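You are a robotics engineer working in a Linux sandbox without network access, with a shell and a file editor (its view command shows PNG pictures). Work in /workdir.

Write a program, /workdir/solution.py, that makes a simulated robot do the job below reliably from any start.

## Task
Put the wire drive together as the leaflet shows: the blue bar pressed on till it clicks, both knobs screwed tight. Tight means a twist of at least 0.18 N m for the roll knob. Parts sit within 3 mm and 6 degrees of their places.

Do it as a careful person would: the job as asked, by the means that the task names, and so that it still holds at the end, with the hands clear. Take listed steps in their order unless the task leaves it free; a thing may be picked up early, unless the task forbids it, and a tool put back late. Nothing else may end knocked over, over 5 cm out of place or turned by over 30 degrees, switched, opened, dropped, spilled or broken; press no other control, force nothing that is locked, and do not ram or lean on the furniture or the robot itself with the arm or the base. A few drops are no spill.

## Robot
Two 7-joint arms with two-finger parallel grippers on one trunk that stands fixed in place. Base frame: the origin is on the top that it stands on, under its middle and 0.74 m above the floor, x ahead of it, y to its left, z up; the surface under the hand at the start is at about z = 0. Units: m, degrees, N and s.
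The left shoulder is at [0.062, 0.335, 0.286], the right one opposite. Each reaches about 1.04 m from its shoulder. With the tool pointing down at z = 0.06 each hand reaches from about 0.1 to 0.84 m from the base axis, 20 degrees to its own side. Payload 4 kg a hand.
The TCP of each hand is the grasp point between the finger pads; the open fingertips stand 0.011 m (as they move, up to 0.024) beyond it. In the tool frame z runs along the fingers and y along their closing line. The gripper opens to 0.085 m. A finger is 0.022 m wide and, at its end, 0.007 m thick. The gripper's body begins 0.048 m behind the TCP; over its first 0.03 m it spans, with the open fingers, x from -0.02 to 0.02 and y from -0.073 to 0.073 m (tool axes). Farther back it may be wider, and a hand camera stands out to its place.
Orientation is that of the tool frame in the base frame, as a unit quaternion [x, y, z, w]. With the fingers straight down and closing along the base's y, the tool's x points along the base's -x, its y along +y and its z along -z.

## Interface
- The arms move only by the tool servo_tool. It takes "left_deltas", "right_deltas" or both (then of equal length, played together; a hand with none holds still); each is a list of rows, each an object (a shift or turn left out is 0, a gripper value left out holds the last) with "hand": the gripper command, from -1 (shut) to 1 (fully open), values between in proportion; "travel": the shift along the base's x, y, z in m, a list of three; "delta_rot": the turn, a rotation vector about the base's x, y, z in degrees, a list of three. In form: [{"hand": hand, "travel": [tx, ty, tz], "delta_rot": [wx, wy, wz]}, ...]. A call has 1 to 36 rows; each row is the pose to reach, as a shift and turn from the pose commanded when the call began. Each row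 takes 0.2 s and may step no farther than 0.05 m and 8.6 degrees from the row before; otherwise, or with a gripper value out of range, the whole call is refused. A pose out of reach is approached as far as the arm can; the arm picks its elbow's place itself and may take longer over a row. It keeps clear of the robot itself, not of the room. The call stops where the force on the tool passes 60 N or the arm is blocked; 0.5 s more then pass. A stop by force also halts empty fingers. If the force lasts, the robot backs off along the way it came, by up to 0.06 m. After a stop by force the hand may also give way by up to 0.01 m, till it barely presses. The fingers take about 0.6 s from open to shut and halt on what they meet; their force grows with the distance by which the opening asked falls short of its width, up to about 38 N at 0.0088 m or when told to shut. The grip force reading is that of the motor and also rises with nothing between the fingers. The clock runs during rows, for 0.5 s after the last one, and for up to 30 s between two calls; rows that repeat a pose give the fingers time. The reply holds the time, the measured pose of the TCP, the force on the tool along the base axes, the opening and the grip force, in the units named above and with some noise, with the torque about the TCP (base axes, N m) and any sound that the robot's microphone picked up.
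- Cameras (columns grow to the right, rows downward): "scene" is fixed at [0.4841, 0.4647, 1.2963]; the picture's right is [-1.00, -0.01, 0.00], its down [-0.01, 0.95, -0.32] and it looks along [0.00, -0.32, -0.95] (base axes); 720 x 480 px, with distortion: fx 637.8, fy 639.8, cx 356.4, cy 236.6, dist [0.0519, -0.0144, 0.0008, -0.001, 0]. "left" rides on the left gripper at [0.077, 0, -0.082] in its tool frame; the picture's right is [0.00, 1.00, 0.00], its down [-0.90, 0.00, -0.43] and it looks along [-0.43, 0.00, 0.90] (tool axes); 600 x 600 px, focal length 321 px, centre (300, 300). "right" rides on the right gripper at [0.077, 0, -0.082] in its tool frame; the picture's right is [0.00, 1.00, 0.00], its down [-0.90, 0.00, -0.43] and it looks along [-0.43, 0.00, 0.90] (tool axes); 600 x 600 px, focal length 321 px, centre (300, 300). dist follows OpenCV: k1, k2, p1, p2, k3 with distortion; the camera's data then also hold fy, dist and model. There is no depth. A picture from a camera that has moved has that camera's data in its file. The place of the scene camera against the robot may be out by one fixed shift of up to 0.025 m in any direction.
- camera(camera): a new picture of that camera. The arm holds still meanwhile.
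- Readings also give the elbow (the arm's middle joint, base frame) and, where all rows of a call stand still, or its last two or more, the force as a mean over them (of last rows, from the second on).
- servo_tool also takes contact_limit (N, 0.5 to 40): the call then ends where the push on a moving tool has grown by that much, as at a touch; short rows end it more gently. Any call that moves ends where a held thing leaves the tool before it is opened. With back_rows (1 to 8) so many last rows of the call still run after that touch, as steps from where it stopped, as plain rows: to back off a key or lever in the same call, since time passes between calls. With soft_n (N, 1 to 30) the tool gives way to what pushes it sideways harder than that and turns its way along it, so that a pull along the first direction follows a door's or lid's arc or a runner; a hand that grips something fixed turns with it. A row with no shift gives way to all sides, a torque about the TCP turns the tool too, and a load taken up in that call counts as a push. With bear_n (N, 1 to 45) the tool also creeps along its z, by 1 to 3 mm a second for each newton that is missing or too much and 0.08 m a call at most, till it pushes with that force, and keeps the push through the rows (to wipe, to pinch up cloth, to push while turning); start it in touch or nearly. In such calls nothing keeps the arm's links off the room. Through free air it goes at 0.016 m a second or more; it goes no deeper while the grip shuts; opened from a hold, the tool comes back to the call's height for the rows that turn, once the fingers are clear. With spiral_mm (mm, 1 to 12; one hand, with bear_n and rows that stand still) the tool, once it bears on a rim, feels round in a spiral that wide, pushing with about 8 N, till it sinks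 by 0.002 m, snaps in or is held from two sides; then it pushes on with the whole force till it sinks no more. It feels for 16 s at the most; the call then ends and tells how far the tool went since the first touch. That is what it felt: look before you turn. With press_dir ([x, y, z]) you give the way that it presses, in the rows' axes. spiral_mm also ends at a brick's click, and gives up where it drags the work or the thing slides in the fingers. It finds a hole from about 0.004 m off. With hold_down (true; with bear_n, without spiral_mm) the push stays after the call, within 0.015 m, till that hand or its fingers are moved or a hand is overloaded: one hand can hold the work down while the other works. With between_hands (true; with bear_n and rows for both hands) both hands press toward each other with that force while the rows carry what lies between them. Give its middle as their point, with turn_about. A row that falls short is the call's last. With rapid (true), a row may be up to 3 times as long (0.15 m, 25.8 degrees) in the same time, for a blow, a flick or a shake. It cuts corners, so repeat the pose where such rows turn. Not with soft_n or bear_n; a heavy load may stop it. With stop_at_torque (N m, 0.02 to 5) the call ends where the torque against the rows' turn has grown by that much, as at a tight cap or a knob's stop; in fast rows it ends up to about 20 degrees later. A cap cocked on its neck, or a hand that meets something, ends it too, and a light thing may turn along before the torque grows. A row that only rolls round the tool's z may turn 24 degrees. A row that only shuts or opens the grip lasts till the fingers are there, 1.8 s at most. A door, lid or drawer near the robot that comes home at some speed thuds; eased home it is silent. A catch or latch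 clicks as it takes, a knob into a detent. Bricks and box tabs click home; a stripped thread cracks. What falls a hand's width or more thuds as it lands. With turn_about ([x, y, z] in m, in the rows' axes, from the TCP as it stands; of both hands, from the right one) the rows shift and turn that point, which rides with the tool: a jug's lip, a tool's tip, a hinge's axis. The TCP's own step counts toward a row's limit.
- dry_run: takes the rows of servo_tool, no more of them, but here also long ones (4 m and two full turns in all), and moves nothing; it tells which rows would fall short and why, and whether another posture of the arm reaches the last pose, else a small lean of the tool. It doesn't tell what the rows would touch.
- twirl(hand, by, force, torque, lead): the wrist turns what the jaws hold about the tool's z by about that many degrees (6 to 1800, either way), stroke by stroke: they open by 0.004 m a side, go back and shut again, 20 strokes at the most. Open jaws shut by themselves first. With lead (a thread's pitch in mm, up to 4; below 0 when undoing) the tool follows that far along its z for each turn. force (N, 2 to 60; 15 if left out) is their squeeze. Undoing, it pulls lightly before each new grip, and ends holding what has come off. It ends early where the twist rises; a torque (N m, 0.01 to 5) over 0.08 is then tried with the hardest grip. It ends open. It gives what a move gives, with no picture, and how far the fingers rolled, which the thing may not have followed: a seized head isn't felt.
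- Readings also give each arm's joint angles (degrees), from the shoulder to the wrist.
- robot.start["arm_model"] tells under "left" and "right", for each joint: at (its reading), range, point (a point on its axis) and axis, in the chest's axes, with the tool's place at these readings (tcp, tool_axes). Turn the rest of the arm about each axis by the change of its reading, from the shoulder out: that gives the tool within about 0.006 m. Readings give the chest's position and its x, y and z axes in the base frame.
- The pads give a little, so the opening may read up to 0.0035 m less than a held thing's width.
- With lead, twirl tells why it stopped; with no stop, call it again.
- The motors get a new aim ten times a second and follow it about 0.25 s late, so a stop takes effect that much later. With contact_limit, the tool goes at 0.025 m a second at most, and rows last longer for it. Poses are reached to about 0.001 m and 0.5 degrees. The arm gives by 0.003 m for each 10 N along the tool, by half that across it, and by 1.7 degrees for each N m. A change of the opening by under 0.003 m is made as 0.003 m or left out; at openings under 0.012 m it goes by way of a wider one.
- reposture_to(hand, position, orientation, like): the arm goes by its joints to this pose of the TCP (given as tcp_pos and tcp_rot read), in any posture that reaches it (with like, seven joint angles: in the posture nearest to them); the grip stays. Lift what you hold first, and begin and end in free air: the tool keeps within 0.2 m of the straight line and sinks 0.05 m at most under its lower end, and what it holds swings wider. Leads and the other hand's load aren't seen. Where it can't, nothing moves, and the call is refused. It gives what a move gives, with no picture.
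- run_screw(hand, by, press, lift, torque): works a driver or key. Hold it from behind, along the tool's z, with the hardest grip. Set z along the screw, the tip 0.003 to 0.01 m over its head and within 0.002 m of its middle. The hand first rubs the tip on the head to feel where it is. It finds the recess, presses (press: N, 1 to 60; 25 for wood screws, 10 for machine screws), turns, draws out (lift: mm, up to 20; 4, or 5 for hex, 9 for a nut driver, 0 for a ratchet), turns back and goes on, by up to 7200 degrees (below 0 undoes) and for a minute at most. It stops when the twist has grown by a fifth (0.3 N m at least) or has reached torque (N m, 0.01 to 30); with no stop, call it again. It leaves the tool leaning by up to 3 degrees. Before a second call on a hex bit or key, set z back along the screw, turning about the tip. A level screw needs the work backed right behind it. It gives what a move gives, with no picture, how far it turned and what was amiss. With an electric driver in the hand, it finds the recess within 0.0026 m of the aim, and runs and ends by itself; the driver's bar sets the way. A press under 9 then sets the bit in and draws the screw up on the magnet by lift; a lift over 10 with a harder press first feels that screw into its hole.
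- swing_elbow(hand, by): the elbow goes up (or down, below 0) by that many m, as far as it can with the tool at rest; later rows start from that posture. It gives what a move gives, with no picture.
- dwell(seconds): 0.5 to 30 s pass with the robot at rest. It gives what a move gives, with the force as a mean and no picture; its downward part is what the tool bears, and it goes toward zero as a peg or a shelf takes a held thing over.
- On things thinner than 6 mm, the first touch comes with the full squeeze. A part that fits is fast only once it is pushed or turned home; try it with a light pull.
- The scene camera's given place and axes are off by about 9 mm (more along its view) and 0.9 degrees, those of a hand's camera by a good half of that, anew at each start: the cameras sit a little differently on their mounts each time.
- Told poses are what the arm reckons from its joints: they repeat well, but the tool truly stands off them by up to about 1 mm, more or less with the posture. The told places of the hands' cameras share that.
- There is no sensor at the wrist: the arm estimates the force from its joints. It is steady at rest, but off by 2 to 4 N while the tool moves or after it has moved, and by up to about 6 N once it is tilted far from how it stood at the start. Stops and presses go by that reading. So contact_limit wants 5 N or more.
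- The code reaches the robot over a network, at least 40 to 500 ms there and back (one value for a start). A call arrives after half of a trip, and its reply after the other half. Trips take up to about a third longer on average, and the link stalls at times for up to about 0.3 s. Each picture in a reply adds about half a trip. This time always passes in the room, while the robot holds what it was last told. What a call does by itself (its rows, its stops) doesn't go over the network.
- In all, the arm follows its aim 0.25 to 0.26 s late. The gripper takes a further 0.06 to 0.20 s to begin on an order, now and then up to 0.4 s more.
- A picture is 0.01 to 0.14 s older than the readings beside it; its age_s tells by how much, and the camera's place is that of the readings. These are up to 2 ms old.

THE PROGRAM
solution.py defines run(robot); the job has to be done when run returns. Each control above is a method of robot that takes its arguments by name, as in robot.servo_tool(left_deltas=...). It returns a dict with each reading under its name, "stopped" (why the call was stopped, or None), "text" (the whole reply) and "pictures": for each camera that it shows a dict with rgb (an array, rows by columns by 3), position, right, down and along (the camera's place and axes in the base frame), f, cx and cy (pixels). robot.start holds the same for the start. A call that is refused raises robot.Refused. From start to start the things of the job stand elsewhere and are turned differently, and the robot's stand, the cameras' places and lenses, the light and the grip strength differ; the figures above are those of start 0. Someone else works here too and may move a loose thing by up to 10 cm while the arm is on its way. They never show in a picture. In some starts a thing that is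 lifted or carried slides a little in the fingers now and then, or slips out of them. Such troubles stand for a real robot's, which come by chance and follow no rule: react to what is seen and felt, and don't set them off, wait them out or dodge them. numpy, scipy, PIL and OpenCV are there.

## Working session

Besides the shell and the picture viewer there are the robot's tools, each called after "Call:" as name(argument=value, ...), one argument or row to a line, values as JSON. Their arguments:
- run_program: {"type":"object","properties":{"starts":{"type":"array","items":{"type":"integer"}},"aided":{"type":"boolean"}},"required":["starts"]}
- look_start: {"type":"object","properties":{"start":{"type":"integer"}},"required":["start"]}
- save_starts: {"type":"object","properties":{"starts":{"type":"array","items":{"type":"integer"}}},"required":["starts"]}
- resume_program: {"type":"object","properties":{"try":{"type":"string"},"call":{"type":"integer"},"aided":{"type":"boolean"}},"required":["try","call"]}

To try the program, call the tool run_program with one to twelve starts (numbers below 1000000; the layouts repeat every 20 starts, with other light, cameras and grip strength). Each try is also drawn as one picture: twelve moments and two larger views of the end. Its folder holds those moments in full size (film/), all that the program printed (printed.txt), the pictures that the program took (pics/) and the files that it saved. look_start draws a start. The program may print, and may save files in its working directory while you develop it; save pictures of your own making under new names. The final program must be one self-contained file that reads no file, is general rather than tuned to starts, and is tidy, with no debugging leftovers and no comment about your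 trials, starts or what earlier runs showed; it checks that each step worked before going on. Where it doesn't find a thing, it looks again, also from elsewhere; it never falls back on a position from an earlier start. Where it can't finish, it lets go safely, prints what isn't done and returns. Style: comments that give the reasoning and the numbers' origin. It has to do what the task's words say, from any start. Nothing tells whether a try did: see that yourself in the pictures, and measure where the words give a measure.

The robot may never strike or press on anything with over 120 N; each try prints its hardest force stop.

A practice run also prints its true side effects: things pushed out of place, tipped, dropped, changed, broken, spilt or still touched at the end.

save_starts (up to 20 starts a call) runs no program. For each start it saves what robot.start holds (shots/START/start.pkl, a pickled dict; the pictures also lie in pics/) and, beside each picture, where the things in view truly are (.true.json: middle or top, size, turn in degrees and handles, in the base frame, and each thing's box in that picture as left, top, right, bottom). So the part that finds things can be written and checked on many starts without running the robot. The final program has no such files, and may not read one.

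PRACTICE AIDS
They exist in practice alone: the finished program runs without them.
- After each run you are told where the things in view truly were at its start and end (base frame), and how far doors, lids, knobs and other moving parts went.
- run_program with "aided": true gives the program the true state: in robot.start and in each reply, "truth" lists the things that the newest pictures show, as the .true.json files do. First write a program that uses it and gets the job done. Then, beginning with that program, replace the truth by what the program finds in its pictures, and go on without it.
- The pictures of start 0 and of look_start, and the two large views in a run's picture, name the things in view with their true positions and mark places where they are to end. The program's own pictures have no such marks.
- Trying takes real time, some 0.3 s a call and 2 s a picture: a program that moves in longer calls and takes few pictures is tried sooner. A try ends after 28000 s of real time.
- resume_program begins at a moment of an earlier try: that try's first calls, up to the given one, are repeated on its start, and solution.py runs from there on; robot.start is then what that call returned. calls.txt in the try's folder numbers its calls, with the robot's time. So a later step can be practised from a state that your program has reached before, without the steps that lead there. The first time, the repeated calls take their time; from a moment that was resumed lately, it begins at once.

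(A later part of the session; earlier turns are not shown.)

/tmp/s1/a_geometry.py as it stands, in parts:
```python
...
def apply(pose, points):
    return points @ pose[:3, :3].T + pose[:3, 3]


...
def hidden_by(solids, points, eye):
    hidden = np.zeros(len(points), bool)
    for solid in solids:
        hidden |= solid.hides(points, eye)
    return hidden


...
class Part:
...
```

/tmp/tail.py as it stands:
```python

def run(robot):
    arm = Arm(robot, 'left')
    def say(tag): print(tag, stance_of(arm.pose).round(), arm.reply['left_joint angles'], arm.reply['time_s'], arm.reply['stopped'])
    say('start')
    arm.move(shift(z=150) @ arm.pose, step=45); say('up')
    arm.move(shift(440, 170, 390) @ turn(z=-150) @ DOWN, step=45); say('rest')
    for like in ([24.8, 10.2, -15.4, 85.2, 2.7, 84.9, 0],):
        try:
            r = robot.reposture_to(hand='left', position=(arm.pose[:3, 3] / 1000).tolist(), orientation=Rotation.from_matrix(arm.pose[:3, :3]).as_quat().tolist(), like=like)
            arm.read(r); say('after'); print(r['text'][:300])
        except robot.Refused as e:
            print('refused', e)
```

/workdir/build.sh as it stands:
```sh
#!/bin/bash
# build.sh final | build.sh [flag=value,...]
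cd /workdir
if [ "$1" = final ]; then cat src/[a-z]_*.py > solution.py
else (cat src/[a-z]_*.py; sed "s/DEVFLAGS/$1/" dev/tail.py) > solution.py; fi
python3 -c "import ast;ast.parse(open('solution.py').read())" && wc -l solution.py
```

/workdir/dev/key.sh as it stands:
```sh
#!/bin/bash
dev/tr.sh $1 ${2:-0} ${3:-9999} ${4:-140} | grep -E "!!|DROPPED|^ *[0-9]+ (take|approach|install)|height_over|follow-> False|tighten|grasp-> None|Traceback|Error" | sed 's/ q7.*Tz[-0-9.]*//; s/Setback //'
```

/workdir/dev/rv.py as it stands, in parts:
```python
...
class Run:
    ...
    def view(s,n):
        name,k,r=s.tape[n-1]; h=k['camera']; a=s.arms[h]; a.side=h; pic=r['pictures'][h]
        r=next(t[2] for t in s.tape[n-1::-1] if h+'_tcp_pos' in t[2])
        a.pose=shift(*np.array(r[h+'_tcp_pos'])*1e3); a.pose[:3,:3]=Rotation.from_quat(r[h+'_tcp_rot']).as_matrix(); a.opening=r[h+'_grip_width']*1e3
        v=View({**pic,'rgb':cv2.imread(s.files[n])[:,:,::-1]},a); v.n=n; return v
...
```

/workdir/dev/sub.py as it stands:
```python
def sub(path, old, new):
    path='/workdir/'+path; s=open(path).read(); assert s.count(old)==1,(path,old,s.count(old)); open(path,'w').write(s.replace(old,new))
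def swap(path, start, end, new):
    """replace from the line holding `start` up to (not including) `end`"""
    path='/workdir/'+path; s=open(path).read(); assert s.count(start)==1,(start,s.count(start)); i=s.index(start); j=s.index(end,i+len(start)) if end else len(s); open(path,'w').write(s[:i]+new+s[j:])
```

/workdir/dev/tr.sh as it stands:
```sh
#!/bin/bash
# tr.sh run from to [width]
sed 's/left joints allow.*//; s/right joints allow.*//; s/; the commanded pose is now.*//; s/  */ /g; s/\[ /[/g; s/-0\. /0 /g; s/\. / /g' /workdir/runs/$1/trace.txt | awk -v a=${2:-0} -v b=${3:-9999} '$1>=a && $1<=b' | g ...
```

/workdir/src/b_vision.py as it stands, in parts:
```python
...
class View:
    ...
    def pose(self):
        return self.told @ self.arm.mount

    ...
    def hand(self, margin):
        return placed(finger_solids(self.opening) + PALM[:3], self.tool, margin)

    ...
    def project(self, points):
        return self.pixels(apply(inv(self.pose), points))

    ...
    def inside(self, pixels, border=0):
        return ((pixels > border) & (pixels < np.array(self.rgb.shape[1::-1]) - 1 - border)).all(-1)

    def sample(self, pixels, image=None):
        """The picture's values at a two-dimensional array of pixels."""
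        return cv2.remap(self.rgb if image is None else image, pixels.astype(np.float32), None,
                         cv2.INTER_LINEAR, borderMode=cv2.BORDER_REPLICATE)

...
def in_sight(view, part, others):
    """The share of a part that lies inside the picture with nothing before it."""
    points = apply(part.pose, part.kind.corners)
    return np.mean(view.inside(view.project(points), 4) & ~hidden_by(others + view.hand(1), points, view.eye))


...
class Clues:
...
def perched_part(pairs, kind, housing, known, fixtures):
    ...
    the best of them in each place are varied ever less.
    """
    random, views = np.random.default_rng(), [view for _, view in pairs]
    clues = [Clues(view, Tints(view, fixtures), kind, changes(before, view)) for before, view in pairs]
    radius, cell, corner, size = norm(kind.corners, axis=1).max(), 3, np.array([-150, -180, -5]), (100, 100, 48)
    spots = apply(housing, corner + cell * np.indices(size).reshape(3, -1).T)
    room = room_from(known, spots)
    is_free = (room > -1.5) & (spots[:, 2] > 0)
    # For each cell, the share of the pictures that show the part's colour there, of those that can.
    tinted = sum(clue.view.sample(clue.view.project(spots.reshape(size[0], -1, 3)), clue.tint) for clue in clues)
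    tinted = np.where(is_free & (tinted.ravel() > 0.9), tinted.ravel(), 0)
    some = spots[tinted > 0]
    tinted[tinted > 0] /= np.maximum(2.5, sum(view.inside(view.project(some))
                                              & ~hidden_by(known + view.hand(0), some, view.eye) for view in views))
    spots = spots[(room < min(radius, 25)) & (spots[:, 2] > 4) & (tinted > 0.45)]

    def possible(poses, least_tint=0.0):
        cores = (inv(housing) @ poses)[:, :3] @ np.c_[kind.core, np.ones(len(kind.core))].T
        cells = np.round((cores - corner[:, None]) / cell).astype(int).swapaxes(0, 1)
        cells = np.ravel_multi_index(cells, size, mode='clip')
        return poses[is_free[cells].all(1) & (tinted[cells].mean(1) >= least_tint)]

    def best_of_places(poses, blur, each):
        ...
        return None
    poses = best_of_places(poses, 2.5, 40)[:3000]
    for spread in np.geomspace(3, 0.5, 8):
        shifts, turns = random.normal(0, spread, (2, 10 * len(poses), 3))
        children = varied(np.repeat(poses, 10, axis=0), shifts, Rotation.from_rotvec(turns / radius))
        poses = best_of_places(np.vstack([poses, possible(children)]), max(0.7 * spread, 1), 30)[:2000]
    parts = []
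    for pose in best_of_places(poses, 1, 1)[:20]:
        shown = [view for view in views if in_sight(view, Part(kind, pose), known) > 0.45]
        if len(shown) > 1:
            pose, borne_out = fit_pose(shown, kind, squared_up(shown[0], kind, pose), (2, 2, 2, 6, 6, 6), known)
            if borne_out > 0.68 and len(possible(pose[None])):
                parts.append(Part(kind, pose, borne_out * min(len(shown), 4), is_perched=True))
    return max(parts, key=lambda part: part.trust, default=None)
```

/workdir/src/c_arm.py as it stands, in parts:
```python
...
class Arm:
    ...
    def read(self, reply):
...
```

View /workdir/pics/t.png

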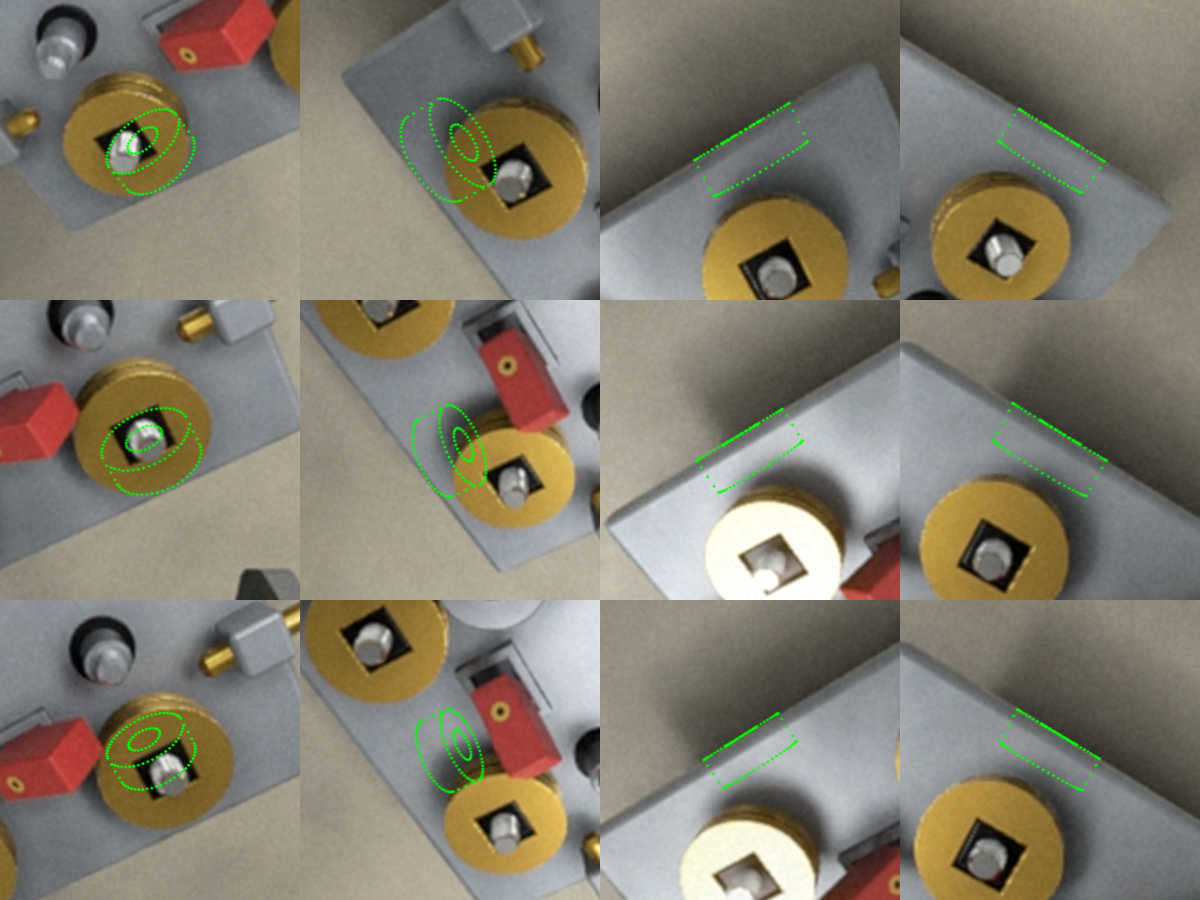

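```bash
cd /workdir; python3 - <<'E'
exec(open('dev/sub.py').read())
V='src/b_vision.py'
swap(V,"    # For each cell, the share of the pictures that show","    spots = spots[(room <",'''
    def sees(view, points):
        return view.inside(view.project(points)) & ~hidden_by(known + view.hand(0), points, view.eye)

    # For each cell, the share of the pictures that show the part's colour there, of those that can.
    tints = np.array([clue.view.sample(clue.view.project(spots.reshape(size[0], -1, 3)), clue.tint).ravel()
                      for clue in clues])
    tinted, likely = np.zeros(len(spots)), is_free & (tints.sum(0) > 0.9)
    seen = np.array([sees(view, spots[likely]) for view in views])
    tinted[likely] = (tints[:, likely] * seen).sum(0) / np.maximum(seen.sum(0), 2.5)
''')
sub(V,"if in_sight(view, Part(kind, pose), known) > 0.45]","if sees(view, apply(pose, kind.core)).mean() > 0.55]")
sub(V,"len(possible(pose[None])):","len(possible(pose[None], 0.3)):")
E
(OMP_NUM_THREADS=1 python3 dev/t_pp.py 026_start310 026_start319 024_start225 024_start212:250 024_start213:189,303,380 > /tmp/pp24.log 2>&1 &) ; dev/tr.sh 027_start402 40 999 170 | grep -A9 "SWEEP" | grep -v "pic$\|update->\|search_h\|find \|look_at" | cut -c1-150 | awk '/SWEEP/{n=0} n++<6' ; dev/tr.sh 027_start402 40 999 170 | grep " sweep "
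```

```text
 51 SWEEP T[665.7 -38.2 27.1 0 0 60 ] [12.9 48.3 0 ] False
 53 follow-> True t114 T[666 -38.3 97.7 -0.1 0.1 60.3] q7 82 w0.0 F[0.6, 1.0, -0.5] Tz-0.05 
 54 follow-> True t118 T[665.3 -37.6 26.9 0 0.2 59.7] q7 80 w0.0 F[0.5, 0.1, 1.4] Tz0.02 
 55 follow-> True t122 T[678.4 10 26.8 0 0.2 59.7] q7 81 w0.0 F[-0.5, -0.6, -1.9] Tz-0.08 
 56 follow-> True t124 T[678.6 9.9 96.8 0 0.2 59.7] q7 83 w0.0 F[0.0, 0.7, -1.9] Tz-0.16 
 58 follow-> True t126 T[684.1 32.5 133 0 -0.2 59.9] q7 85 w0.0 F[1.1, -0.8, -1.3] Tz-0.15 
 87 SWEEP T[455.2 262.4 35.9 0 0 30 ] [-35.4 35.4 0 ] True
 89 follow-> True t186 T[454.8 262 105.5 -0.1 0 30 ] q7 103 w0.0 F[0.3, -0.1, -2.0] Tz0.02 
 90 follow-> True t191 T[455.1 262.6 35.7 -0.1 0 30 ] q7 96 w0.0 F[0.8, -0.9, 1.1] Tz0.06 
 91 follow-> False t194 T[421.7 296.1 24.1 -0.4 -0.5 30.1] q7 94 w0.0 F[4.9, -4.5, 5.1] Tz0.0 
 92 follow-> True t197 T[419.1 298.1 90.2 -0.1 0 30.1] q7 104 w0.0 F[0.2, 0.3, -1.9] Tz-0.11 
 94 follow-> True t200 T[419 297.1 126.5 0.1 -0.1 89.8] q7 61 w0.0 F[0.4, -0.9, -1.7] Tz-0.13 
189 SWEEP T[435 324.6 27.1 0 0 180 ] [-50 0 0.] False
191 follow-> True t405 T[434.8 324.5 97.2 0.2 -0.1 180 ] q7 8 w0.0 F[-0.5, 0.3, -1.2] Tz0.07 
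192 follow-> True t410 T[434.8 324.7 27.5 -0.2 0.2 -179.9] q7 11 w0.0 F[0.7, -1.6, 1.4] Tz-0.04 
193 follow-> True t414 T[385.4 324.2 27 -0.2 0.2 -179.9] q7 12 w0.0 F[1.6, -0.1, -0.1] Tz0.0 
194 follow-> True t416 T[386 324.8 97.3 -0.2 0.2 -179.9] q7 8 w0.0 F[0.3, -0.4, -1.6] Tz-0.03 
196 follow-> True t418 T[352 324.8 125.8 0.1 -0.1 -179.9] q7 5 w0.0 F[1.3, 0.1, -1.5] Tz-0.16 
236 SWEEP T[509.3 -76.2 35.5 0 0 0 ] [48.3 12.9 0 ] True
238 follow-> True t505 T[509 -75.6 105.6 -0.1 -0.2 0 ] q7 123 w0.0 F[-0.2, 0.4, -0.8] Tz-0.08 
239 follow-> True t510 T[509.7 -76.5 36 0.2 0.2 0.1] q7 122 w0.0 F[0.1, 0.5, 1.6] Tz-0.08 
240 follow-> True t513 T[557.5 -65.6 36 0 0.1 0 ] q7 127 w0.0 F[-3.8, -0.8, 5.8] Tz-0.15 
241 follow-> True t516 T[558.4 -63.6 101.5 0.2 0.2 0.1] q7 128 w0.0 F[0.3, 0.8, -2.2] Tz-0.04 
243 follow-> True t519 T[557.1 -63.4 126 -0.1 0.1 59.6] q7 75 w0.0 F[0.0, 0.4, -2.2] Tz-0.12 
352 SWEEP T[415.7 202.7 27.4 0 0 150 ] [-48.3 12.9 0 ] False
354 follow-> True t756 T[416 203.3 97.3 -0.1 -0.1 149.8] q7 12 w0.0 F[-0.5, -0.1, -1.1] Tz-0.05 
355 follow-> True t760 T[415.6 202.8 27.3 -0.1 -0.1 150.3] q7 12 w0.0 F[0.4, -1.2, 1.2] Tz-0.05 
356 follow-> True t764 T[367.5 215.5 27.4 -0.1 -0.1 150.3] q7 11 w0.0 F[3.3, -0.5, -0.6] Tz-0.08 
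357 follow-> True t766 T[367.1 215.8 97.4 -0.1 -0.1 150.3] q7 11 w0.0 F[-0.2, -0.8, -2.2] Tz-0.16 
359 follow-> True t768 T[339.3 222.8 126 0.1 0.2 149.7] q7 10 w0.0 F[1.3, 0.2, -1.4] Tz0.03 
402 SWEEP T[178.3 -87.4 39.2 0 0 0 ] [-12.9 48.3 0 ] True
404 follow-> True t853 T[177.9 -88 109.2 0 -0.2 0.1] q7 78 w0.0 F[0.4, -0.3, -0.9] Tz0.04 
405 follow-> True t858 T[178.7 -86.9 39.8 0 0.2 0.1] q7 73 w0.0 F[-1.1, 0.2, 1.9] Tz-0.05 
406 follow-> True t861 T[166.1 -40.3 39.8 -0.3 0.1 0.1] q7 70 w0.0 F[0.4, -3.0, 5.0] Tz-0.01 
407 follow-> True t864 T[166.2 -38 107.3 0 0.2 0.1] q7 76 w0.0 F[0.7, 0.7, -2.4] Tz-0.04 
409 follow-> True t866 T[162.5 -41.3 128.1 -0.2 0.2 30.1] q7 54 w0.0 F[0.0, 0.6, -3.6] Tz-0.01 
453 SWEEP T[607.6 12.8 39.5 0 0 60 ] [12.9 48.3 0 ] False
455 follow-> True t937 T[608.1 13.2 109.2 0.5 0.1 60.1] q7 81 w0.0 F[-0.1, 0.6, -0.5] Tz-0.04 
456 follow-> True t942 T[607 12.8 39.7 -0.3 0.1 60.3] q7 81 w0.0 F[-0.3, 0.8, 1.2] Tz-0.09 
457 follow-> True t945 T[620.9 60.7 40.2 -0.3 0.1 60.3] q7 84 w0.0 F[-0.8, -1.1, -1.4] Tz-0.12 
458 follow-> True t948 T[620.6 61.3 109.8 -0.3 0.1 60.3] q7 85 w0.0 F[0.0, 0.3, -2.7] Tz-0.05 
460 follow-> True t949 T[627.6 87.3 135.9 0.2 -0.3 59.7] q7 88 w0.0 F[-0.3, -1.1, -1.9] Tz-0.08 
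489 SWEEP T[394.5 -100.7 54.5 0 0 0 ] [-25 43.3 0 ] True
491 follow-> True t1047 T[394.5 -101.1 124.9 -0.2 -0.1 0.3] q7 102 w0.0 F[0.4, -0.4, -1.7] Tz-0.08 
492 follow-> True t1052 T[394.4 -100.6 54.9 0.1 0.2 -0.2] q7 100 w0.0 F[-0.6, 0.7, 2.4] Tz0.11 
493 follow-> False t1055 T[369.4 -57.2 44.8 0.1 0.2 -0.2] q7 97 w0.0 F[0.5, 0.2, -0.5] Tz-0.02 
494 follow-> True t1057 T[369.6 -57.7 115.2 0.1 0.2 -0.2] q7 101 w0.0 F[0.6, 1.2, -2.6] Tz-0.09 
496 follow-> True t1060 T[363.7 -61.6 135.1 0.1 -0.1 30 ] q7 75 w0.0 F[0.0, 0.6, -0.6] Tz-0.14 
 50 sweep <wire guide P[671.6 -16.1 13 0 0 74.5] d1.4> 
 86 sweep <drive roll P[454.2 261.2 6 0 0 4.3] d1.5> 
188 sweep <drive roll P[403 324.6 6 0 0 -6.2] d1.5> 
235 sweep <pressure roll P[509.3 -76.2 6 0 0 -7.3] d1.4> 
351 sweep <pressure roll P[387.8 210.2 6 0 0 -8.3] d1.4> 
401 sweep <keeper bar P[175.4 -89.4 7.8 0 0 99.8] d1.4> 
452 sweep <roll knob P[614.7 39.3 15.5 0 0 0 ] d1.3> 
488 sweep <roll knob P[387.9 -104.6 15.5 0 0 0 ] d1.3> 
```

```bash
cd /workdir; dev/tr.sh 027_start402 40 999 170 | grep -A16 " sweep " | grep -E " sweep |approach" | cut -c1-150; dev/key.sh 027_start402 | grep '!!'
```

```text
 50 sweep <wire guide P[671.6 -16.1 13 0 0 74.5] d1.4> 
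 59 approach <wire guide P[691.7 26.2 13 0 0 58.2] d1.5> 
 86 sweep <drive roll P[454.2 261.2 6 0 0 4.3] d1.5> 
 95 approach <drive roll P[283.9 65.3 6 0 0 40.8] d1.0> 
188 sweep <drive roll P[403 324.6 6 0 0 -6.2] d1.5> 
197 approach <drive roll P[356 323.2 6 0 0 0.7] d1.4> 
235 sweep <pressure roll P[509.3 -76.2 6 0 0 -7.3] d1.4> 
351 sweep <pressure roll P[387.8 210.2 6 0 0 -8.3] d1.4> 
360 approach <pressure roll P[346 228 6 0 0 -9.9] d1.4> 
401 sweep <keeper bar P[175.4 -89.4 7.8 0 0 99.8] d1.4> 
410 approach <keeper bar P[164.6 -50.3 7.8 0 0 99.7] d1.5> 
452 sweep <roll knob P[614.7 39.3 15.5 0 0 0 ] d1.3> 
461 approach <roll knob P[633.7 81.5 15.5 0 0 0 ] d1.4> 
488 sweep <roll knob P[387.9 -104.6 15.5 0 0 0 ] d1.3> 
497 approach <roll knob P[369.8 -82.2 13.4 -90 47.3 96.5] d1.2> 
104 !! the drive roll slipped out
279 !! the pressure roll slipped out
```

```bash
cd /workdir; OMP_NUM_THREADS=1 timeout 560 python3 dev/t_tight.py 1 60; cut -c1-170 /tmp/pp24.log
```

```text
start313 6 roll knob rest 2 H [  12. -125.] L -28 push (array([ 40., -11., -11., 180.]), array([43., 25.])) 4+10s
start311 5 keeper bar rest 2 H [ -57. -130.] L -48 drag (array([40.,  0., -0.,  0.]), array([-35.,  35.])) 1+3s
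start313 4 pressure roll rest 1 H [106.   5.] L -142 push (array([ 41., -15.,   0., 150.]), array([13., 48.])) 3+15s
start318 2 drive roll rest 1 H [ 21. -69.] L -163 drag (array([60.,  0., -0.,  0.]), array([ 43., -25.])) 8+83s
start316 4 pressure roll rest 0 H [   7. -122.] L -36 drag (array([36.,  0., -0.,  0.]), array([43., 25.])) 24+3s
start205 3 pressure roll rest 0 H [26. 63.] L -279 drag (array([ 38., -15.,  -0.,  30.]), array([-25., -43.])) 17+24s
start310 5 keeper bar rest 5 H [ -28. -146.] L -35 push (array([  27.,   -0.,    0., -120.]), array([48., 13.])) 2+2s
start316 2 drive roll rest 1 H [ 18. -57.] L -103 drag (array([60.,  0., -0.,  0.]), array([ 35., -35.])) 8+75s
start204 1 drive roll rest 0 H [ 17. -61.] L -160 drag (array([  36.,   -0.,    0., -150.]), array([ 0., 50.])) 26+5s
start204 6 roll knob rest 2 H [-158. -205.] L -14 drag (array([51.,  0., -0.,  0.]), array([-35., -35.])) 3+29s
[(('drive roll', 'drag'), 3), (('drive roll', 'grasp'), 13), (('keeper bar', 'drag'), 1), (('keeper bar', 'grasp'), 9), (('keeper bar', 'push'), 1), (('pressure roll', 'drag'), 2), (('pressure roll', 'grasp'), 7), (('pressure roll', 'push'), 1), (('roll knob', 'drag'), 1), (('roll knob', 'grasp'), 7), (('roll knob', 'push'), 1), (('wire guide', 'grasp'), 14)]
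026_start310 124 drive roll 4 | None 11s | was  None . (9s cpu)
026_start310 180 pressure roll 4 | None 16s | was  None . (9s cpu)
026_start310 216 pressure roll 4 | None 18s | was  None . (9s cpu)
026_start310 285 pressure roll 4 | None 17s | was  None . (9s cpu)
026_start310 332 pressure roll 4 | None 15s | was  None . (8s cpu)
026_start310 377 pressure roll 4 | None 16s | was  None . (9s cpu)
026_start310 422 pressure roll 4 | None 16s | was  None . (10s cpu)
026_start319 79 wire guide 4 | (array([532.9,  33.9,  67.1]), array([  13., -107., -140.]), np.float64(3.79)) 13s | was  <wire guide P[ 532.9   33.8   67.1   -5.6  136.3 
026_start319 229 drive roll 4 | (array([514.8,  73.5,  76.6]), array([-5., 90., -3.]), np.float64(3.75)) 13s | was  <drive roll P[514.7  73.5  76.6 -39.  -84.   41.5] d3.
024_start225 102 drive roll 4 | (array([226. , -20.4,  76.4]), array([ 37., -95.,  80.]), np.float64(3.71)) 11s | was  <drive roll P[226.1 -20.4  76.4  81.6 -39.8  15.1] 
024_start225 230 pressure roll 4 | (array([263.5,   8.5,  64. ]), array([  1.,  -0., 107.]), np.float64(3.62)) 17s | was  <pressure roll P[263.5   8.5  64.    0.9  -1.  1
024_start225 321 pressure roll 4 | None 16s | was  None . (9s cpu)
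024_start225 434 keeper bar 4 | None 18s | was  None . (6s cpu)
024_start225 516 roll knob 4 | None 18s | was  None . (10s cpu)
024_start225 580 roll knob 4 | None 18s | was  None . (9s cpu)
024_start225 612 roll knob 4 | None 17s | was  None . (12s cpu)
024_start212 250 pressure roll 4 | (array([551.9,   1.3,  75.8]), array([-24., -54., 150.]), np.float64(3.58)) 16s | was  <pressure roll P[ 552.     1.3   75.8   44.7   2
024_start213 189 drive roll 4 | (array([513.6,  34.8,  64. ]), array([ -0.,   1., -65.]), np.float64(3.85)) 16s | was  <drive roll P[ 513.6   34.8   64.    -1.3    1.1 -1
024_start213 303 pressure roll 4 | (array([511.8, -34.9,  63.7]), array([   1.,   -1., -123.]), np.float64(3.7)) 16s | was  <pressure roll P[511.8 -34.9  63.7  -0.3  -0.5
024_start213 380 keeper bar 4 | (array([571.9, -12.7,  77.7]), array([161., -53., -30.]), np.float64(3.78)) 18s | was  None . (6s cpu)
```

```bash
cd /workdir; ./build.sh "noscrew=1,litter=[0],far=(8,110)"
```

```text
2143 solution.py
```

Call:
run_program(
  starts=[403,404,405,406,407,408],
)

```text
start 403: the program ran to its end; ended at 1628 s after 764 calls; force stops 0; side effects: none; picture: runs/029_start403/film.png
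truly, at the start (base frame, m): drive roll middle [0.769, -0.016, 0.006], turned -126.0 degrees; pressure roll middle [0.388, -0.121, 0.006], turned -38.0 degrees; drive roll middle [0.418, -0.057, 0.006], turned -139.0 degrees; pressure roll middle [0.665, -0.004, 0.006], turned -24.0 degrees; wire guide middle [0.618, 0.169, 0.013], turned 60.0 degrees; roll knob middle [0.708, 0.087, 0.016], turned 16.0 degrees; roll knob middle [0.54, -0.109, 0.016], turned 33.0 degrees; keeper bar middle [0.268, 0.137, 0.008], turned -10.0 degrees; leaflet middle [0.536, -0.309, 0.133], turned 172.0 degrees
truly, at the end (base frame, m): drive roll middle [0.496, 0.019, 0.067], turned -90.0 degrees; pressure roll middle [0.496, -0.015, 0.067], turned -34.0 degrees; drive roll middle [0.564, 0.019, 0.067], turned -180.0 degrees; pressure roll middle [0.564, -0.016, 0.067], turned -146.0 degrees; wire guide middle [0.53, 0.0, 0.071], turned -180.0 degrees; roll knob middle [0.564, 0.019, 0.095], turned 167.0 degrees; roll knob middle [0.496, 0.019, 0.095], turned -10.0 degrees; keeper bar middle [0.53, -0.016, 0.082], turned 0.0 degrees; leaflet middle [0.536, -0.309, 0.133], turned 172.0 degrees
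764 calls, 1808 s; ['the wire guide slipped out', 'the drive roll slipped out', 'the drive roll has slid too far in the fingers', 'the pressure roll slipped out', 'the keeper bar slipped out', 'the roll knob slipped out', 'the fingers missed the roll knob']

start 404: the program ran to its end; ended at 2698 s after 1216 calls; force stops 0; side effects: none; picture: runs/029_start404/film.png
truly, at the start (base frame, m): drive roll middle [0.239, 0.116, 0.006], turned -47.0 degrees; pressure roll middle [0.38, -0.053, 0.006], turned -76.0 degrees; drive roll middle [0.492, -0.076, 0.006], turned -14.0 degrees; pressure roll middle [0.153, -0.104, 0.006], turned -166.0 degrees; wire guide middle [0.316, 0.049, 0.013], turned -52.0 degrees; roll knob middle [0.071, 0.095, 0.016], turned 103.0 degrees; roll knob middle [0.358, -0.152, 0.016], turned 146.0 degrees; keeper bar middle [0.382, -0.333, 0.008], turned -2.0 degrees; leaflet middle [0.491, 0.166, 0.133], turned -46.0 degrees
truly, at the end (base frame, m): drive roll middle [0.224, -0.039, 0.067], turned -45.0 degrees; pressure roll middle [0.297, -0.063, 0.067], turned 1.0 degrees; drive roll middle [0.272, -0.087, 0.067], turned -45.0 degrees; pressure roll middle [0.249, -0.015, 0.067], turned 149.0 degrees; wire guide middle [0.262, -0.049, 0.071], turned -45.0 degrees; roll knob middle [0.032, -0.176, 0.014], turned -69.0 degrees; roll knob middle [0.224, -0.039, 0.095], turned 11.0 degrees; keeper bar middle [0.273, -0.039, 0.082], turned 135.0 degrees; leaflet middle [0.491, 0.166, 0.133], turned -46.0 degrees
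Stopped: the roll knob could not be fitted: the roll knob is not where it was. Not done: roll knob
1216 calls, 3347 s; ['the wire guide slipped out', 'the fingers missed the drive roll', 'the drive roll slipped out', 'the pressure roll slipped out', 'the keeper bar slipped out', 'the roll knob slipped out', 'the roll knob is not where it was', 'Unfinished the roll knob could not be fitted: the roll knob is not where it was']

start 405: the program ran to its end; ended at 2082 s after 867 calls; force stops 0; side effects: none; picture: runs/029_start405/film.png
truly, at the start (base frame, m): drive roll middle [0.234, 0.148, 0.006], turned 132.0 degrees; pressure roll middle [0.082, 0.028, 0.006], turned -144.0 degrees; drive roll middle [0.416, -0.18, 0.006], turned 154.0 degrees; pressure roll middle [0.185, -0.099, 0.006], turned -76.0 degrees; wire guide middle [0.319, 0.063, 0.013], turned 173.0 degrees; roll knob middle [0.151, -0.144, 0.016], turned -150.0 degrees; roll knob middle [0.396, -0.098, 0.016], turned -38.0 degrees; keeper bar middle [0.289, -0.314, 0.008], turned -92.0 degrees; leaflet middle [0.492, 0.155, 0.133], turned -47.0 degrees
truly, at the end (base frame, m): drive roll middle [0.224, -0.039, 0.067], turned 135.0 degrees; pressure roll middle [0.082, 0.028, 0.006], turned -144.0 degrees; drive roll middle [0.335, -0.119, 0.008], turned 143.0 degrees; pressure roll middle [0.185, -0.099, 0.006], turned -76.0 degrees; wire guide middle [0.262, -0.05, 0.071], turned 134.0 degrees; roll knob middle [0.151, -0.144, 0.016], turned -150.0 degrees; roll knob middle [0.396, -0.098, 0.016], turned -38.0 degrees; keeper bar middle [0.289, -0.314, 0.008], turned -92.0 degrees; leaflet middle [0.492, 0.155, 0.133], turned -47.0 degrees
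Stopped: the drive roll could not be fitted: the drive roll is not where it was. Not done: drive roll, pressure roll, keeper bar, roll knob
867 calls, 2370 s; ['the wire guide slipped out', 'the drive roll slipped out', 'the fingers missed the drive roll', 'the drive roll is not where it was', 'Unfinished the drive roll could not be fitted: the drive roll is not where it was']

start 406: the program ran to its end; ended at 3203 s after 2446 calls; force stops 0; side effects: none; picture: runs/029_start406/film.png
truly, at the start (base frame, m): drive roll middle [0.655, 0.116, 0.006], turned 1.0 degrees; pressure roll middle [0.57, -0.118, 0.006], turned 176.0 degrees; drive roll middle [0.262, -0.059, 0.006], turned 129.0 degrees; pressure roll middle [0.454, 0.159, 0.006], turned -44.0 degrees; wire guide middle [0.619, -0.114, 0.013], turned 63.0 degrees; roll knob middle [0.566, 0.124, 0.016], turned 12.0 degrees; roll knob middle [0.516, -0.163, 0.016], turned 156.0 degrees; keeper bar middle [0.393, -0.113, 0.008], turned 99.0 degrees; leaflet middle [0.444, -0.315, 0.133], turned 177.0 degrees
truly, at the end (base frame, m): drive roll middle [0.564, 0.019, 0.067], turned 91.0 degrees; drive roll middle [0.496, 0.019, 0.067], turned -90.0 degrees; pressure roll middle [0.496, -0.016, 0.067], turned -175.0 degrees; wire guide middle [0.53, 0.0, 0.071], turned -179.0 degrees; roll knob middle [0.478, 0.118, 0.016], turned -146.0 degrees; roll knob middle [0.564, 0.019, 0.095], turned 156.0 degrees; keeper bar middle [0.53, -0.016, 0.082], turned 180.0 degrees; leaflet middle [0.444, -0.315, 0.133], turned 177.0 degrees
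Stopped: the roll knob could not be fitted: there is no place for the roll knob. Not done: roll knob
2446 calls, 4740 s; ['the wire guide slipped out', 'the drive roll slipped out', 'the drive roll has slid too far in the fingers', 'the pressure roll slipped out', 'the keeper bar slipped out', 'the roll knob slipped out', 'there is no place for the roll knob', 'Unfinished the roll knob could not be fitted: there is no place for the roll knob']

start 407: the program ran to its end; ended at 3123 s after 1406 calls; force stops 0; side effects: none; picture: runs/029_start407/film.png
truly, at the start (base frame, m): drive roll middle [0.445, 0.105, 0.006], turned 55.0 degrees; pressure roll middle [0.529, 0.114, 0.006], turned -16.0 degrees; drive roll middle [0.184, -0.058, 0.006], turned -158.0 degrees; pressure roll middle [0.651, -0.04, 0.006], turned 95.0 degrees; wire guide middle [0.637, 0.093, 0.013], turned 39.0 degrees; roll knob middle [0.655, -0.101, 0.016], turned -28.0 degrees; roll knob middle [0.219, 0.012, 0.016], turned -71.0 degrees; keeper bar middle [0.342, -0.05, 0.008], turned -42.0 degrees; leaflet middle [0.57, -0.302, 0.133], turned -173.0 degrees
truly, at the end (base frame, m): drive roll middle [0.496, 0.019, 0.067], turned 0.0 degrees; pressure roll middle [0.496, -0.016, 0.067], turned 107.0 degrees; drive roll middle [0.564, 0.019, 0.067], turned -90.0 degrees; pressure roll middle [0.564, -0.016, 0.067], turned 156.0 degrees; wire guide middle [0.53, 0.0, 0.071], turned 2.0 degrees; roll knob middle [0.564, 0.019, 0.095], turned -116.0 degrees; roll knob middle [0.496, 0.019, 0.095], turned -22.0 degrees; keeper bar middle [0.53, -0.015, 0.082], turned 0.0 degrees; leaflet middle [0.57, -0.302, 0.133], turned -173.0 degrees
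1406 calls, 3448 s; ['the wire guide slipped out', 'the drive roll slipped out', 'the drive roll is not where it was', 'no drive roll was found', 'no way to take the drive roll was found', 'the pressure roll slipped out', 'the keeper bar slipped out', 'the keeper bar is not where it was', 'the fingers missed the keeper bar', 'the roll knob slipped out', 'the roll knob is not where it was']

start 408: the program ran to its end; ended at 1773 s after 796 calls; force stops 0; side effects: none; picture: runs/029_start408/film.png
truly, at the start (base frame, m): drive roll middle [0.414, 0.049, 0.006], turned 150.0 degrees; pressure roll middle [0.735, -0.027, 0.006], turned -14.0 degrees; drive roll middle [0.342, 0.146, 0.006], turned -76.0 degrees; pressure roll middle [0.226, 0.132, 0.006], turned 12.0 degrees; wire guide middle [0.685, -0.044, 0.013], turned 154.0 degrees; roll knob middle [0.72, 0.079, 0.016], turned -143.0 degrees; roll knob middle [0.264, -0.075, 0.016], turned 54.0 degrees; keeper bar middle [0.358, -0.046, 0.008], turned -164.0 degrees; leaflet middle [0.527, -0.265, 0.133], turned -180.0 degrees
truly, at the end (base frame, m): drive roll middle [0.564, 0.019, 0.067], turned 0.0 degrees; pressure roll middle [0.564, -0.016, 0.067], turned -67.0 degrees; drive roll middle [0.496, 0.019, 0.067], turned 179.0 degrees; pressure roll middle [0.496, -0.016, 0.067], turned -149.0 degrees; wire guide middle [0.53, 0.0, 0.071], turned -180.0 degrees; roll knob middle [0.564, 0.019, 0.095], turned -154.0 degrees; roll knob middle [0.496, 0.019, 0.095], turned -18.0 degrees; keeper bar middle [0.53, -0.016, 0.082], turned 180.0 degrees; leaflet middle [0.527, -0.265, 0.133], turned -180.0 degrees
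796 calls, 1898 s; ['the wire guide slipped out', 'the wire guide is not where it was', 'the drive roll slipped out', 'the pressure roll slipped out', 'the pressure roll is not where it was', 'the keeper bar slipped out', 'the roll knob slipped out']
```

```bash
cd /workdir; dev/key.sh 029_start404 820 1300 130 | awk '!s[substr($0,5)]++' | head -40; echo; dev/key.sh 029_start405 150 900 130 | head -40
```

```text
834 approach <roll knob P[33.8 -177 13.4 -16.9 84.8 18.2] d0.5> 
834 !! the roll knob is not where it was
863 approach <roll knob P[34 -176.8 13.4 -17.4 84.7 18.7] d0.5> 
892 approach <roll knob P[32.8 -177.1 13.4 -14.4 85.1 15.5] d0.4> 
921 approach <roll knob P[33.7 -175.8 13.4 -15 85 16.1] d0.5> 
950 approach <roll knob P[32.9 -177 13.4 -15.8 85 16.9] d0.4> 
979 approach <roll knob P[34.1 -176.7 13.4 -17.4 84.7 18.7] d0.4> 
1008 approach <roll knob P[32.7 -176.8 13.4 -16.8 84.8 18.1] d0.4> 
1008 !! the roll knob is not where it was
1037 approach <roll knob P[32.6 -176.9 13.4 -14.3 85.1 15.4] d0.4> 
1066 approach <roll knob P[32.7 -176.8 13.4 -15.7 85 16.9] d0.4> 
1095 approach <roll knob P[32.7 -176.9 13.4 -15.9 84.9 17 ] d0.4> 
1124 approach <roll knob P[32.6 -176.7 13.4 -14.7 85.1 15.7] d0.4> 
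1153 approach <roll knob P[32.8 -176.4 13.4 -15.6 85 16.7] d0.4> 
1182 approach <roll knob P[32.4 -176.9 13.4 -16.4 84.9 17.6] d0.4> 
1211 approach <roll knob P[32.6 -176.8 13.4 -15.4 85 16.5] d0.4> 
1214 !! Unfinished the roll knob could not be fitted: the roll knob is not where it was

150 height_over-> -0.62  
150 install drive roll P[223.7 -39.5 67 0 0 134.9] 
150 approach <drive roll P[234.2 147 6 0 0 42.1] d1.4> 
154 take <drive roll P[233.7 147.2 6 0 0 42 ] d1.4> G(T[230.7 144.5 27.1 0 0 -138 ] w36+10 direct) 
160 DROPPED T[220.4 -41.8 118.8 0 0.3 -134.5]
160 !! the drive roll slipped out
170 height_over-> None  
197 approach <drive roll P[229.9 15.4 76.7 -81.6 54.3 -69.5] d3.7> 
200 take <drive roll P[229.9 15.4 76.7 -81.6 54.3 -69.5] d3.7> G(T[229.9 15.4 101.7 0 0 -78.8] w12+10 stage) 
206 follow-> False t494 T[309.6 62.4 38.3 32.6 26.2 -50.1] stopped in row 18 (right hand): t
209 install wire guide P[261.2 -50.1 71 0 0 134.9] {'may_be_there': True}
218 height_over-> -0.87  
218 approach <drive roll P[301.5 72.9 18 -31.6 85.9 31.6] d1.5> 
222 take <drive roll P[301.4 73 18 -31.6 85.9 31.6] d1.1> G(T[307.6 78.3 30.1 -9.7 11.4 -139.6] w36+10 stage) 
228 follow-> False t538 T[297.1 78.5 30.2 -22.6 -26.7 139.6] stopped in row 18 (right hand):
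231 approach <drive roll P[299.4 75.1 6 0 0 3.5] d1.5> 
234 take <drive roll P[299.3 75.4 6 0 0 3.1] d1.4> G(T[295.3 75.2 27.1 0 0 -176.9] w36+10 direct) 
253 height_over-> 0.10  
253 install drive roll P[271.7 -87.7 67 0 0 134.9] 
253 approach <drive roll P[415.8 -180.5 6 0 0 -26.5] d1.1> 
257 take <drive roll P[415.7 -180.4 6 0 0 -25.5] d1.5> G(T[412.1 -178.7 27.1 0 0 154.5] w36+10 direct) 
261 !! the fingers missed the drive roll
264 install wire guide P[261.2 -50.1 71 0 0 134.9] {'may_be_there': True}
273 height_over-> -0.52  
273 approach <drive roll P[474.8 -199.7 6 0 0 -25.1] d1.4> 
276 take <drive roll P[474.6 -199.3 6 0 0 -24.8] d1.5> G(T[472.9 -202.9 27.1 0 0 -114.8] w36+10 direct) 
282 DROPPED T[294 -104.2 117.5 -0.1 -0.3 -131.9]
282 !! the drive roll slipped out
292 height_over-> None  
319 install wire guide P[261.2 -50.1 71 0 0 134.9] {'may_be_there': True}
328 height_over-> -0.78  
328 approach <drive roll P[334.1 -120.6 6 0 0 -35.9] d0.7> 
328 !! the drive roll is not where it was
337 height_over-> None  
363 install wire guide P[261.2 -50.1 71 0 0 134.9] {'may_be_there': True}
372 height_over-> -0.19  
372 approach <drive roll P[334 -120.6 6 0 0 -36 ] d0.8> 
372 !! the drive roll is not where it was
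381 height_over-> None  
407 install wire guide P[261.2 -50.1 71 0 0 134.9] {'may_be_there': True}
```

```bash
cd /workdir; dev/key.sh 029_start406 560 2500 150 | awk '!s[substr($0,5)]++' | head -40; grep -c dry runs/029_start406/trace.txt; grep dry runs/029_start406/trace.txt | sed 's/.*row [0-9]*: //; s/short by.*//' | sort | uniq -c | sort -rn | head; grep -n reposture runs/029_*/trace.txt | cut -c1-150
```

```text
566 take <keeper bar P[586.8 -143 8 -74.5 -60.4 60.4] d1.1> G(T[586.8 -143 27 0 0 78.1] w16+10 stage) 
575 approach <keeper bar P[374.4 0.4 8 -73.9 -61.6 61.6] d1.2> 
580 take <keeper bar P[374.3 0.2 7.9 -73.9 -61.5 61.5] d1.4> G(T[372.6 -8.8 27.7 44.2 -8.2 79.5] w16+10 stage) 
586 follow-> False t1200 T[357.8 -10.2 56.9 22.7 -39.1 -149.6] stopped in row 17 (left hand): the force on the t
589 approach <keeper bar P[373.9 -0.8 46 91.3 -51.8 91.3] d1.1> 
594 take <keeper bar P[375 -1.3 46 92.8 -50.4 92.8] d1.3> G(T[385.2 -17 56.6 29.4 19.1 123 ] w16+10 stage) 
600 follow-> False t1231 T[369.4 -34.7 29.3 47.5 -27.8 -120.1] stopped in row 18 (left hand): the force on the 
603 approach <keeper bar P[374.2 -26.7 7.8 0 0 60.5] d1.4> 
606 take <keeper bar P[374.8 -26.1 7.8 0 0 60.5] d1.5> G(T[385.6 -7 27.1 0 0 -119.5] w16+10 direct) 
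625 height_over-> 0.98  
631 follow-> False t1280 T[529.9 -17.4 137.3 -0.5 0.2 0 ] 
640 height_over-> -0.03  
640 install roll knob P[563.4 17.9 88.5 0 0 0.4] 
640 approach <roll knob P[564 124.1 15.5 0 0 0 ] d0.8> 
644 take <roll knob P[565.9 122.7 15.5 0 0 0 ] d1.3> G(T[565.9 122.7 43 0 0 -120 ] w27+10 direct) 
650 DROPPED T[566.1 93.6 122.5 0 0 176.3]
650 !! the roll knob slipped out
679 approach <roll knob T[468 72.1 15.5 0 0 0 ] d1.2> 
685 take <roll knob T[468.6 71.7 15.5 0 0 0 ] d1.3> G(T[477.7 82.6 27.7 -34.5 28.9 -130 ] w27+10 stage) 
694 approach <roll knob P[515.4 -165.9 15.5 0 0 0 ] d1.1> 
697 take <roll knob P[514.6 -164.5 15.5 0 0 0 ] d1.3> G(T[514.6 -164.5 43 0 0 -140 ] w27+10 direct) 
716 height_over-> 5.84  
716 install roll knob P[495.5 17.3 88.5 0 0 0.4] 
716 approach <roll knob P[355.7 -55.2 13.4 -45.2 77.2 48.4] d1.1> 
722 take <roll knob P[356.7 -54.5 13.4 -45.3 77.1 48.6] d1.1> G(T[364.9 -39.8 28.5 -34.9 19.5 -119.1] w27+10 stage) 
728 follow-> False t1538 T[368.4 -37.1 33.8 39.7 -22.9 -120.7] stopped in row 17 (left hand): the force on the 
731 approach <roll knob P[373.9 -27.5 15.5 0 0 0 ] d1.3> 
734 take <roll knob P[375 -26.4 15.5 0 0 0 ] d1.4> G(T[375 -26.4 43 0 0 -140 ] w27+10 direct) 
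739 DROPPED T[431 130.4 107.6 -0.1 -0.3 168.5]
742 approach <roll knob T[478.7 123.6 15.5 0 0 0 ] d1.3> 
748 take <roll knob T[479 123.3 15.5 0 0 0 ] d1.3> G(T[491.4 123.3 29 0 35 180 ] w27+10 stage) 
793 !! there is no place for the roll knob
891 approach <roll knob T[477.8 123.6 15.5 0 0 0 ] d1.1> 
897 take <roll knob T[479.1 122.8 15.5 0 0 0 ] d1.3> G(T[490.8 118.5 29 12 32.9 160 ] w27+10 stage) 
1014 !! there is no place for the roll knob
1017 follow-> False t1807 T[532.6 -15.3 154.8 -0.1 0.1 60.3] 
1017 !! the roll knob slipped out
1045 approach <roll knob T[478.3 123.4 15.5 0 0 0 ] d1.1> 
1051 take <roll knob T[479.3 122.6 15.5 0 0 0 ] d1.3> G(T[491 118.4 29 12 32.9 160 ] w27+10 stage) 
1171 follow-> False t1964 T[532.3 -15.8 155.5 -0.1 0.2 59.7] 
1326
   1062 the arm would meet the robot's body; 
    264 the arm would meet the other arm; 
```

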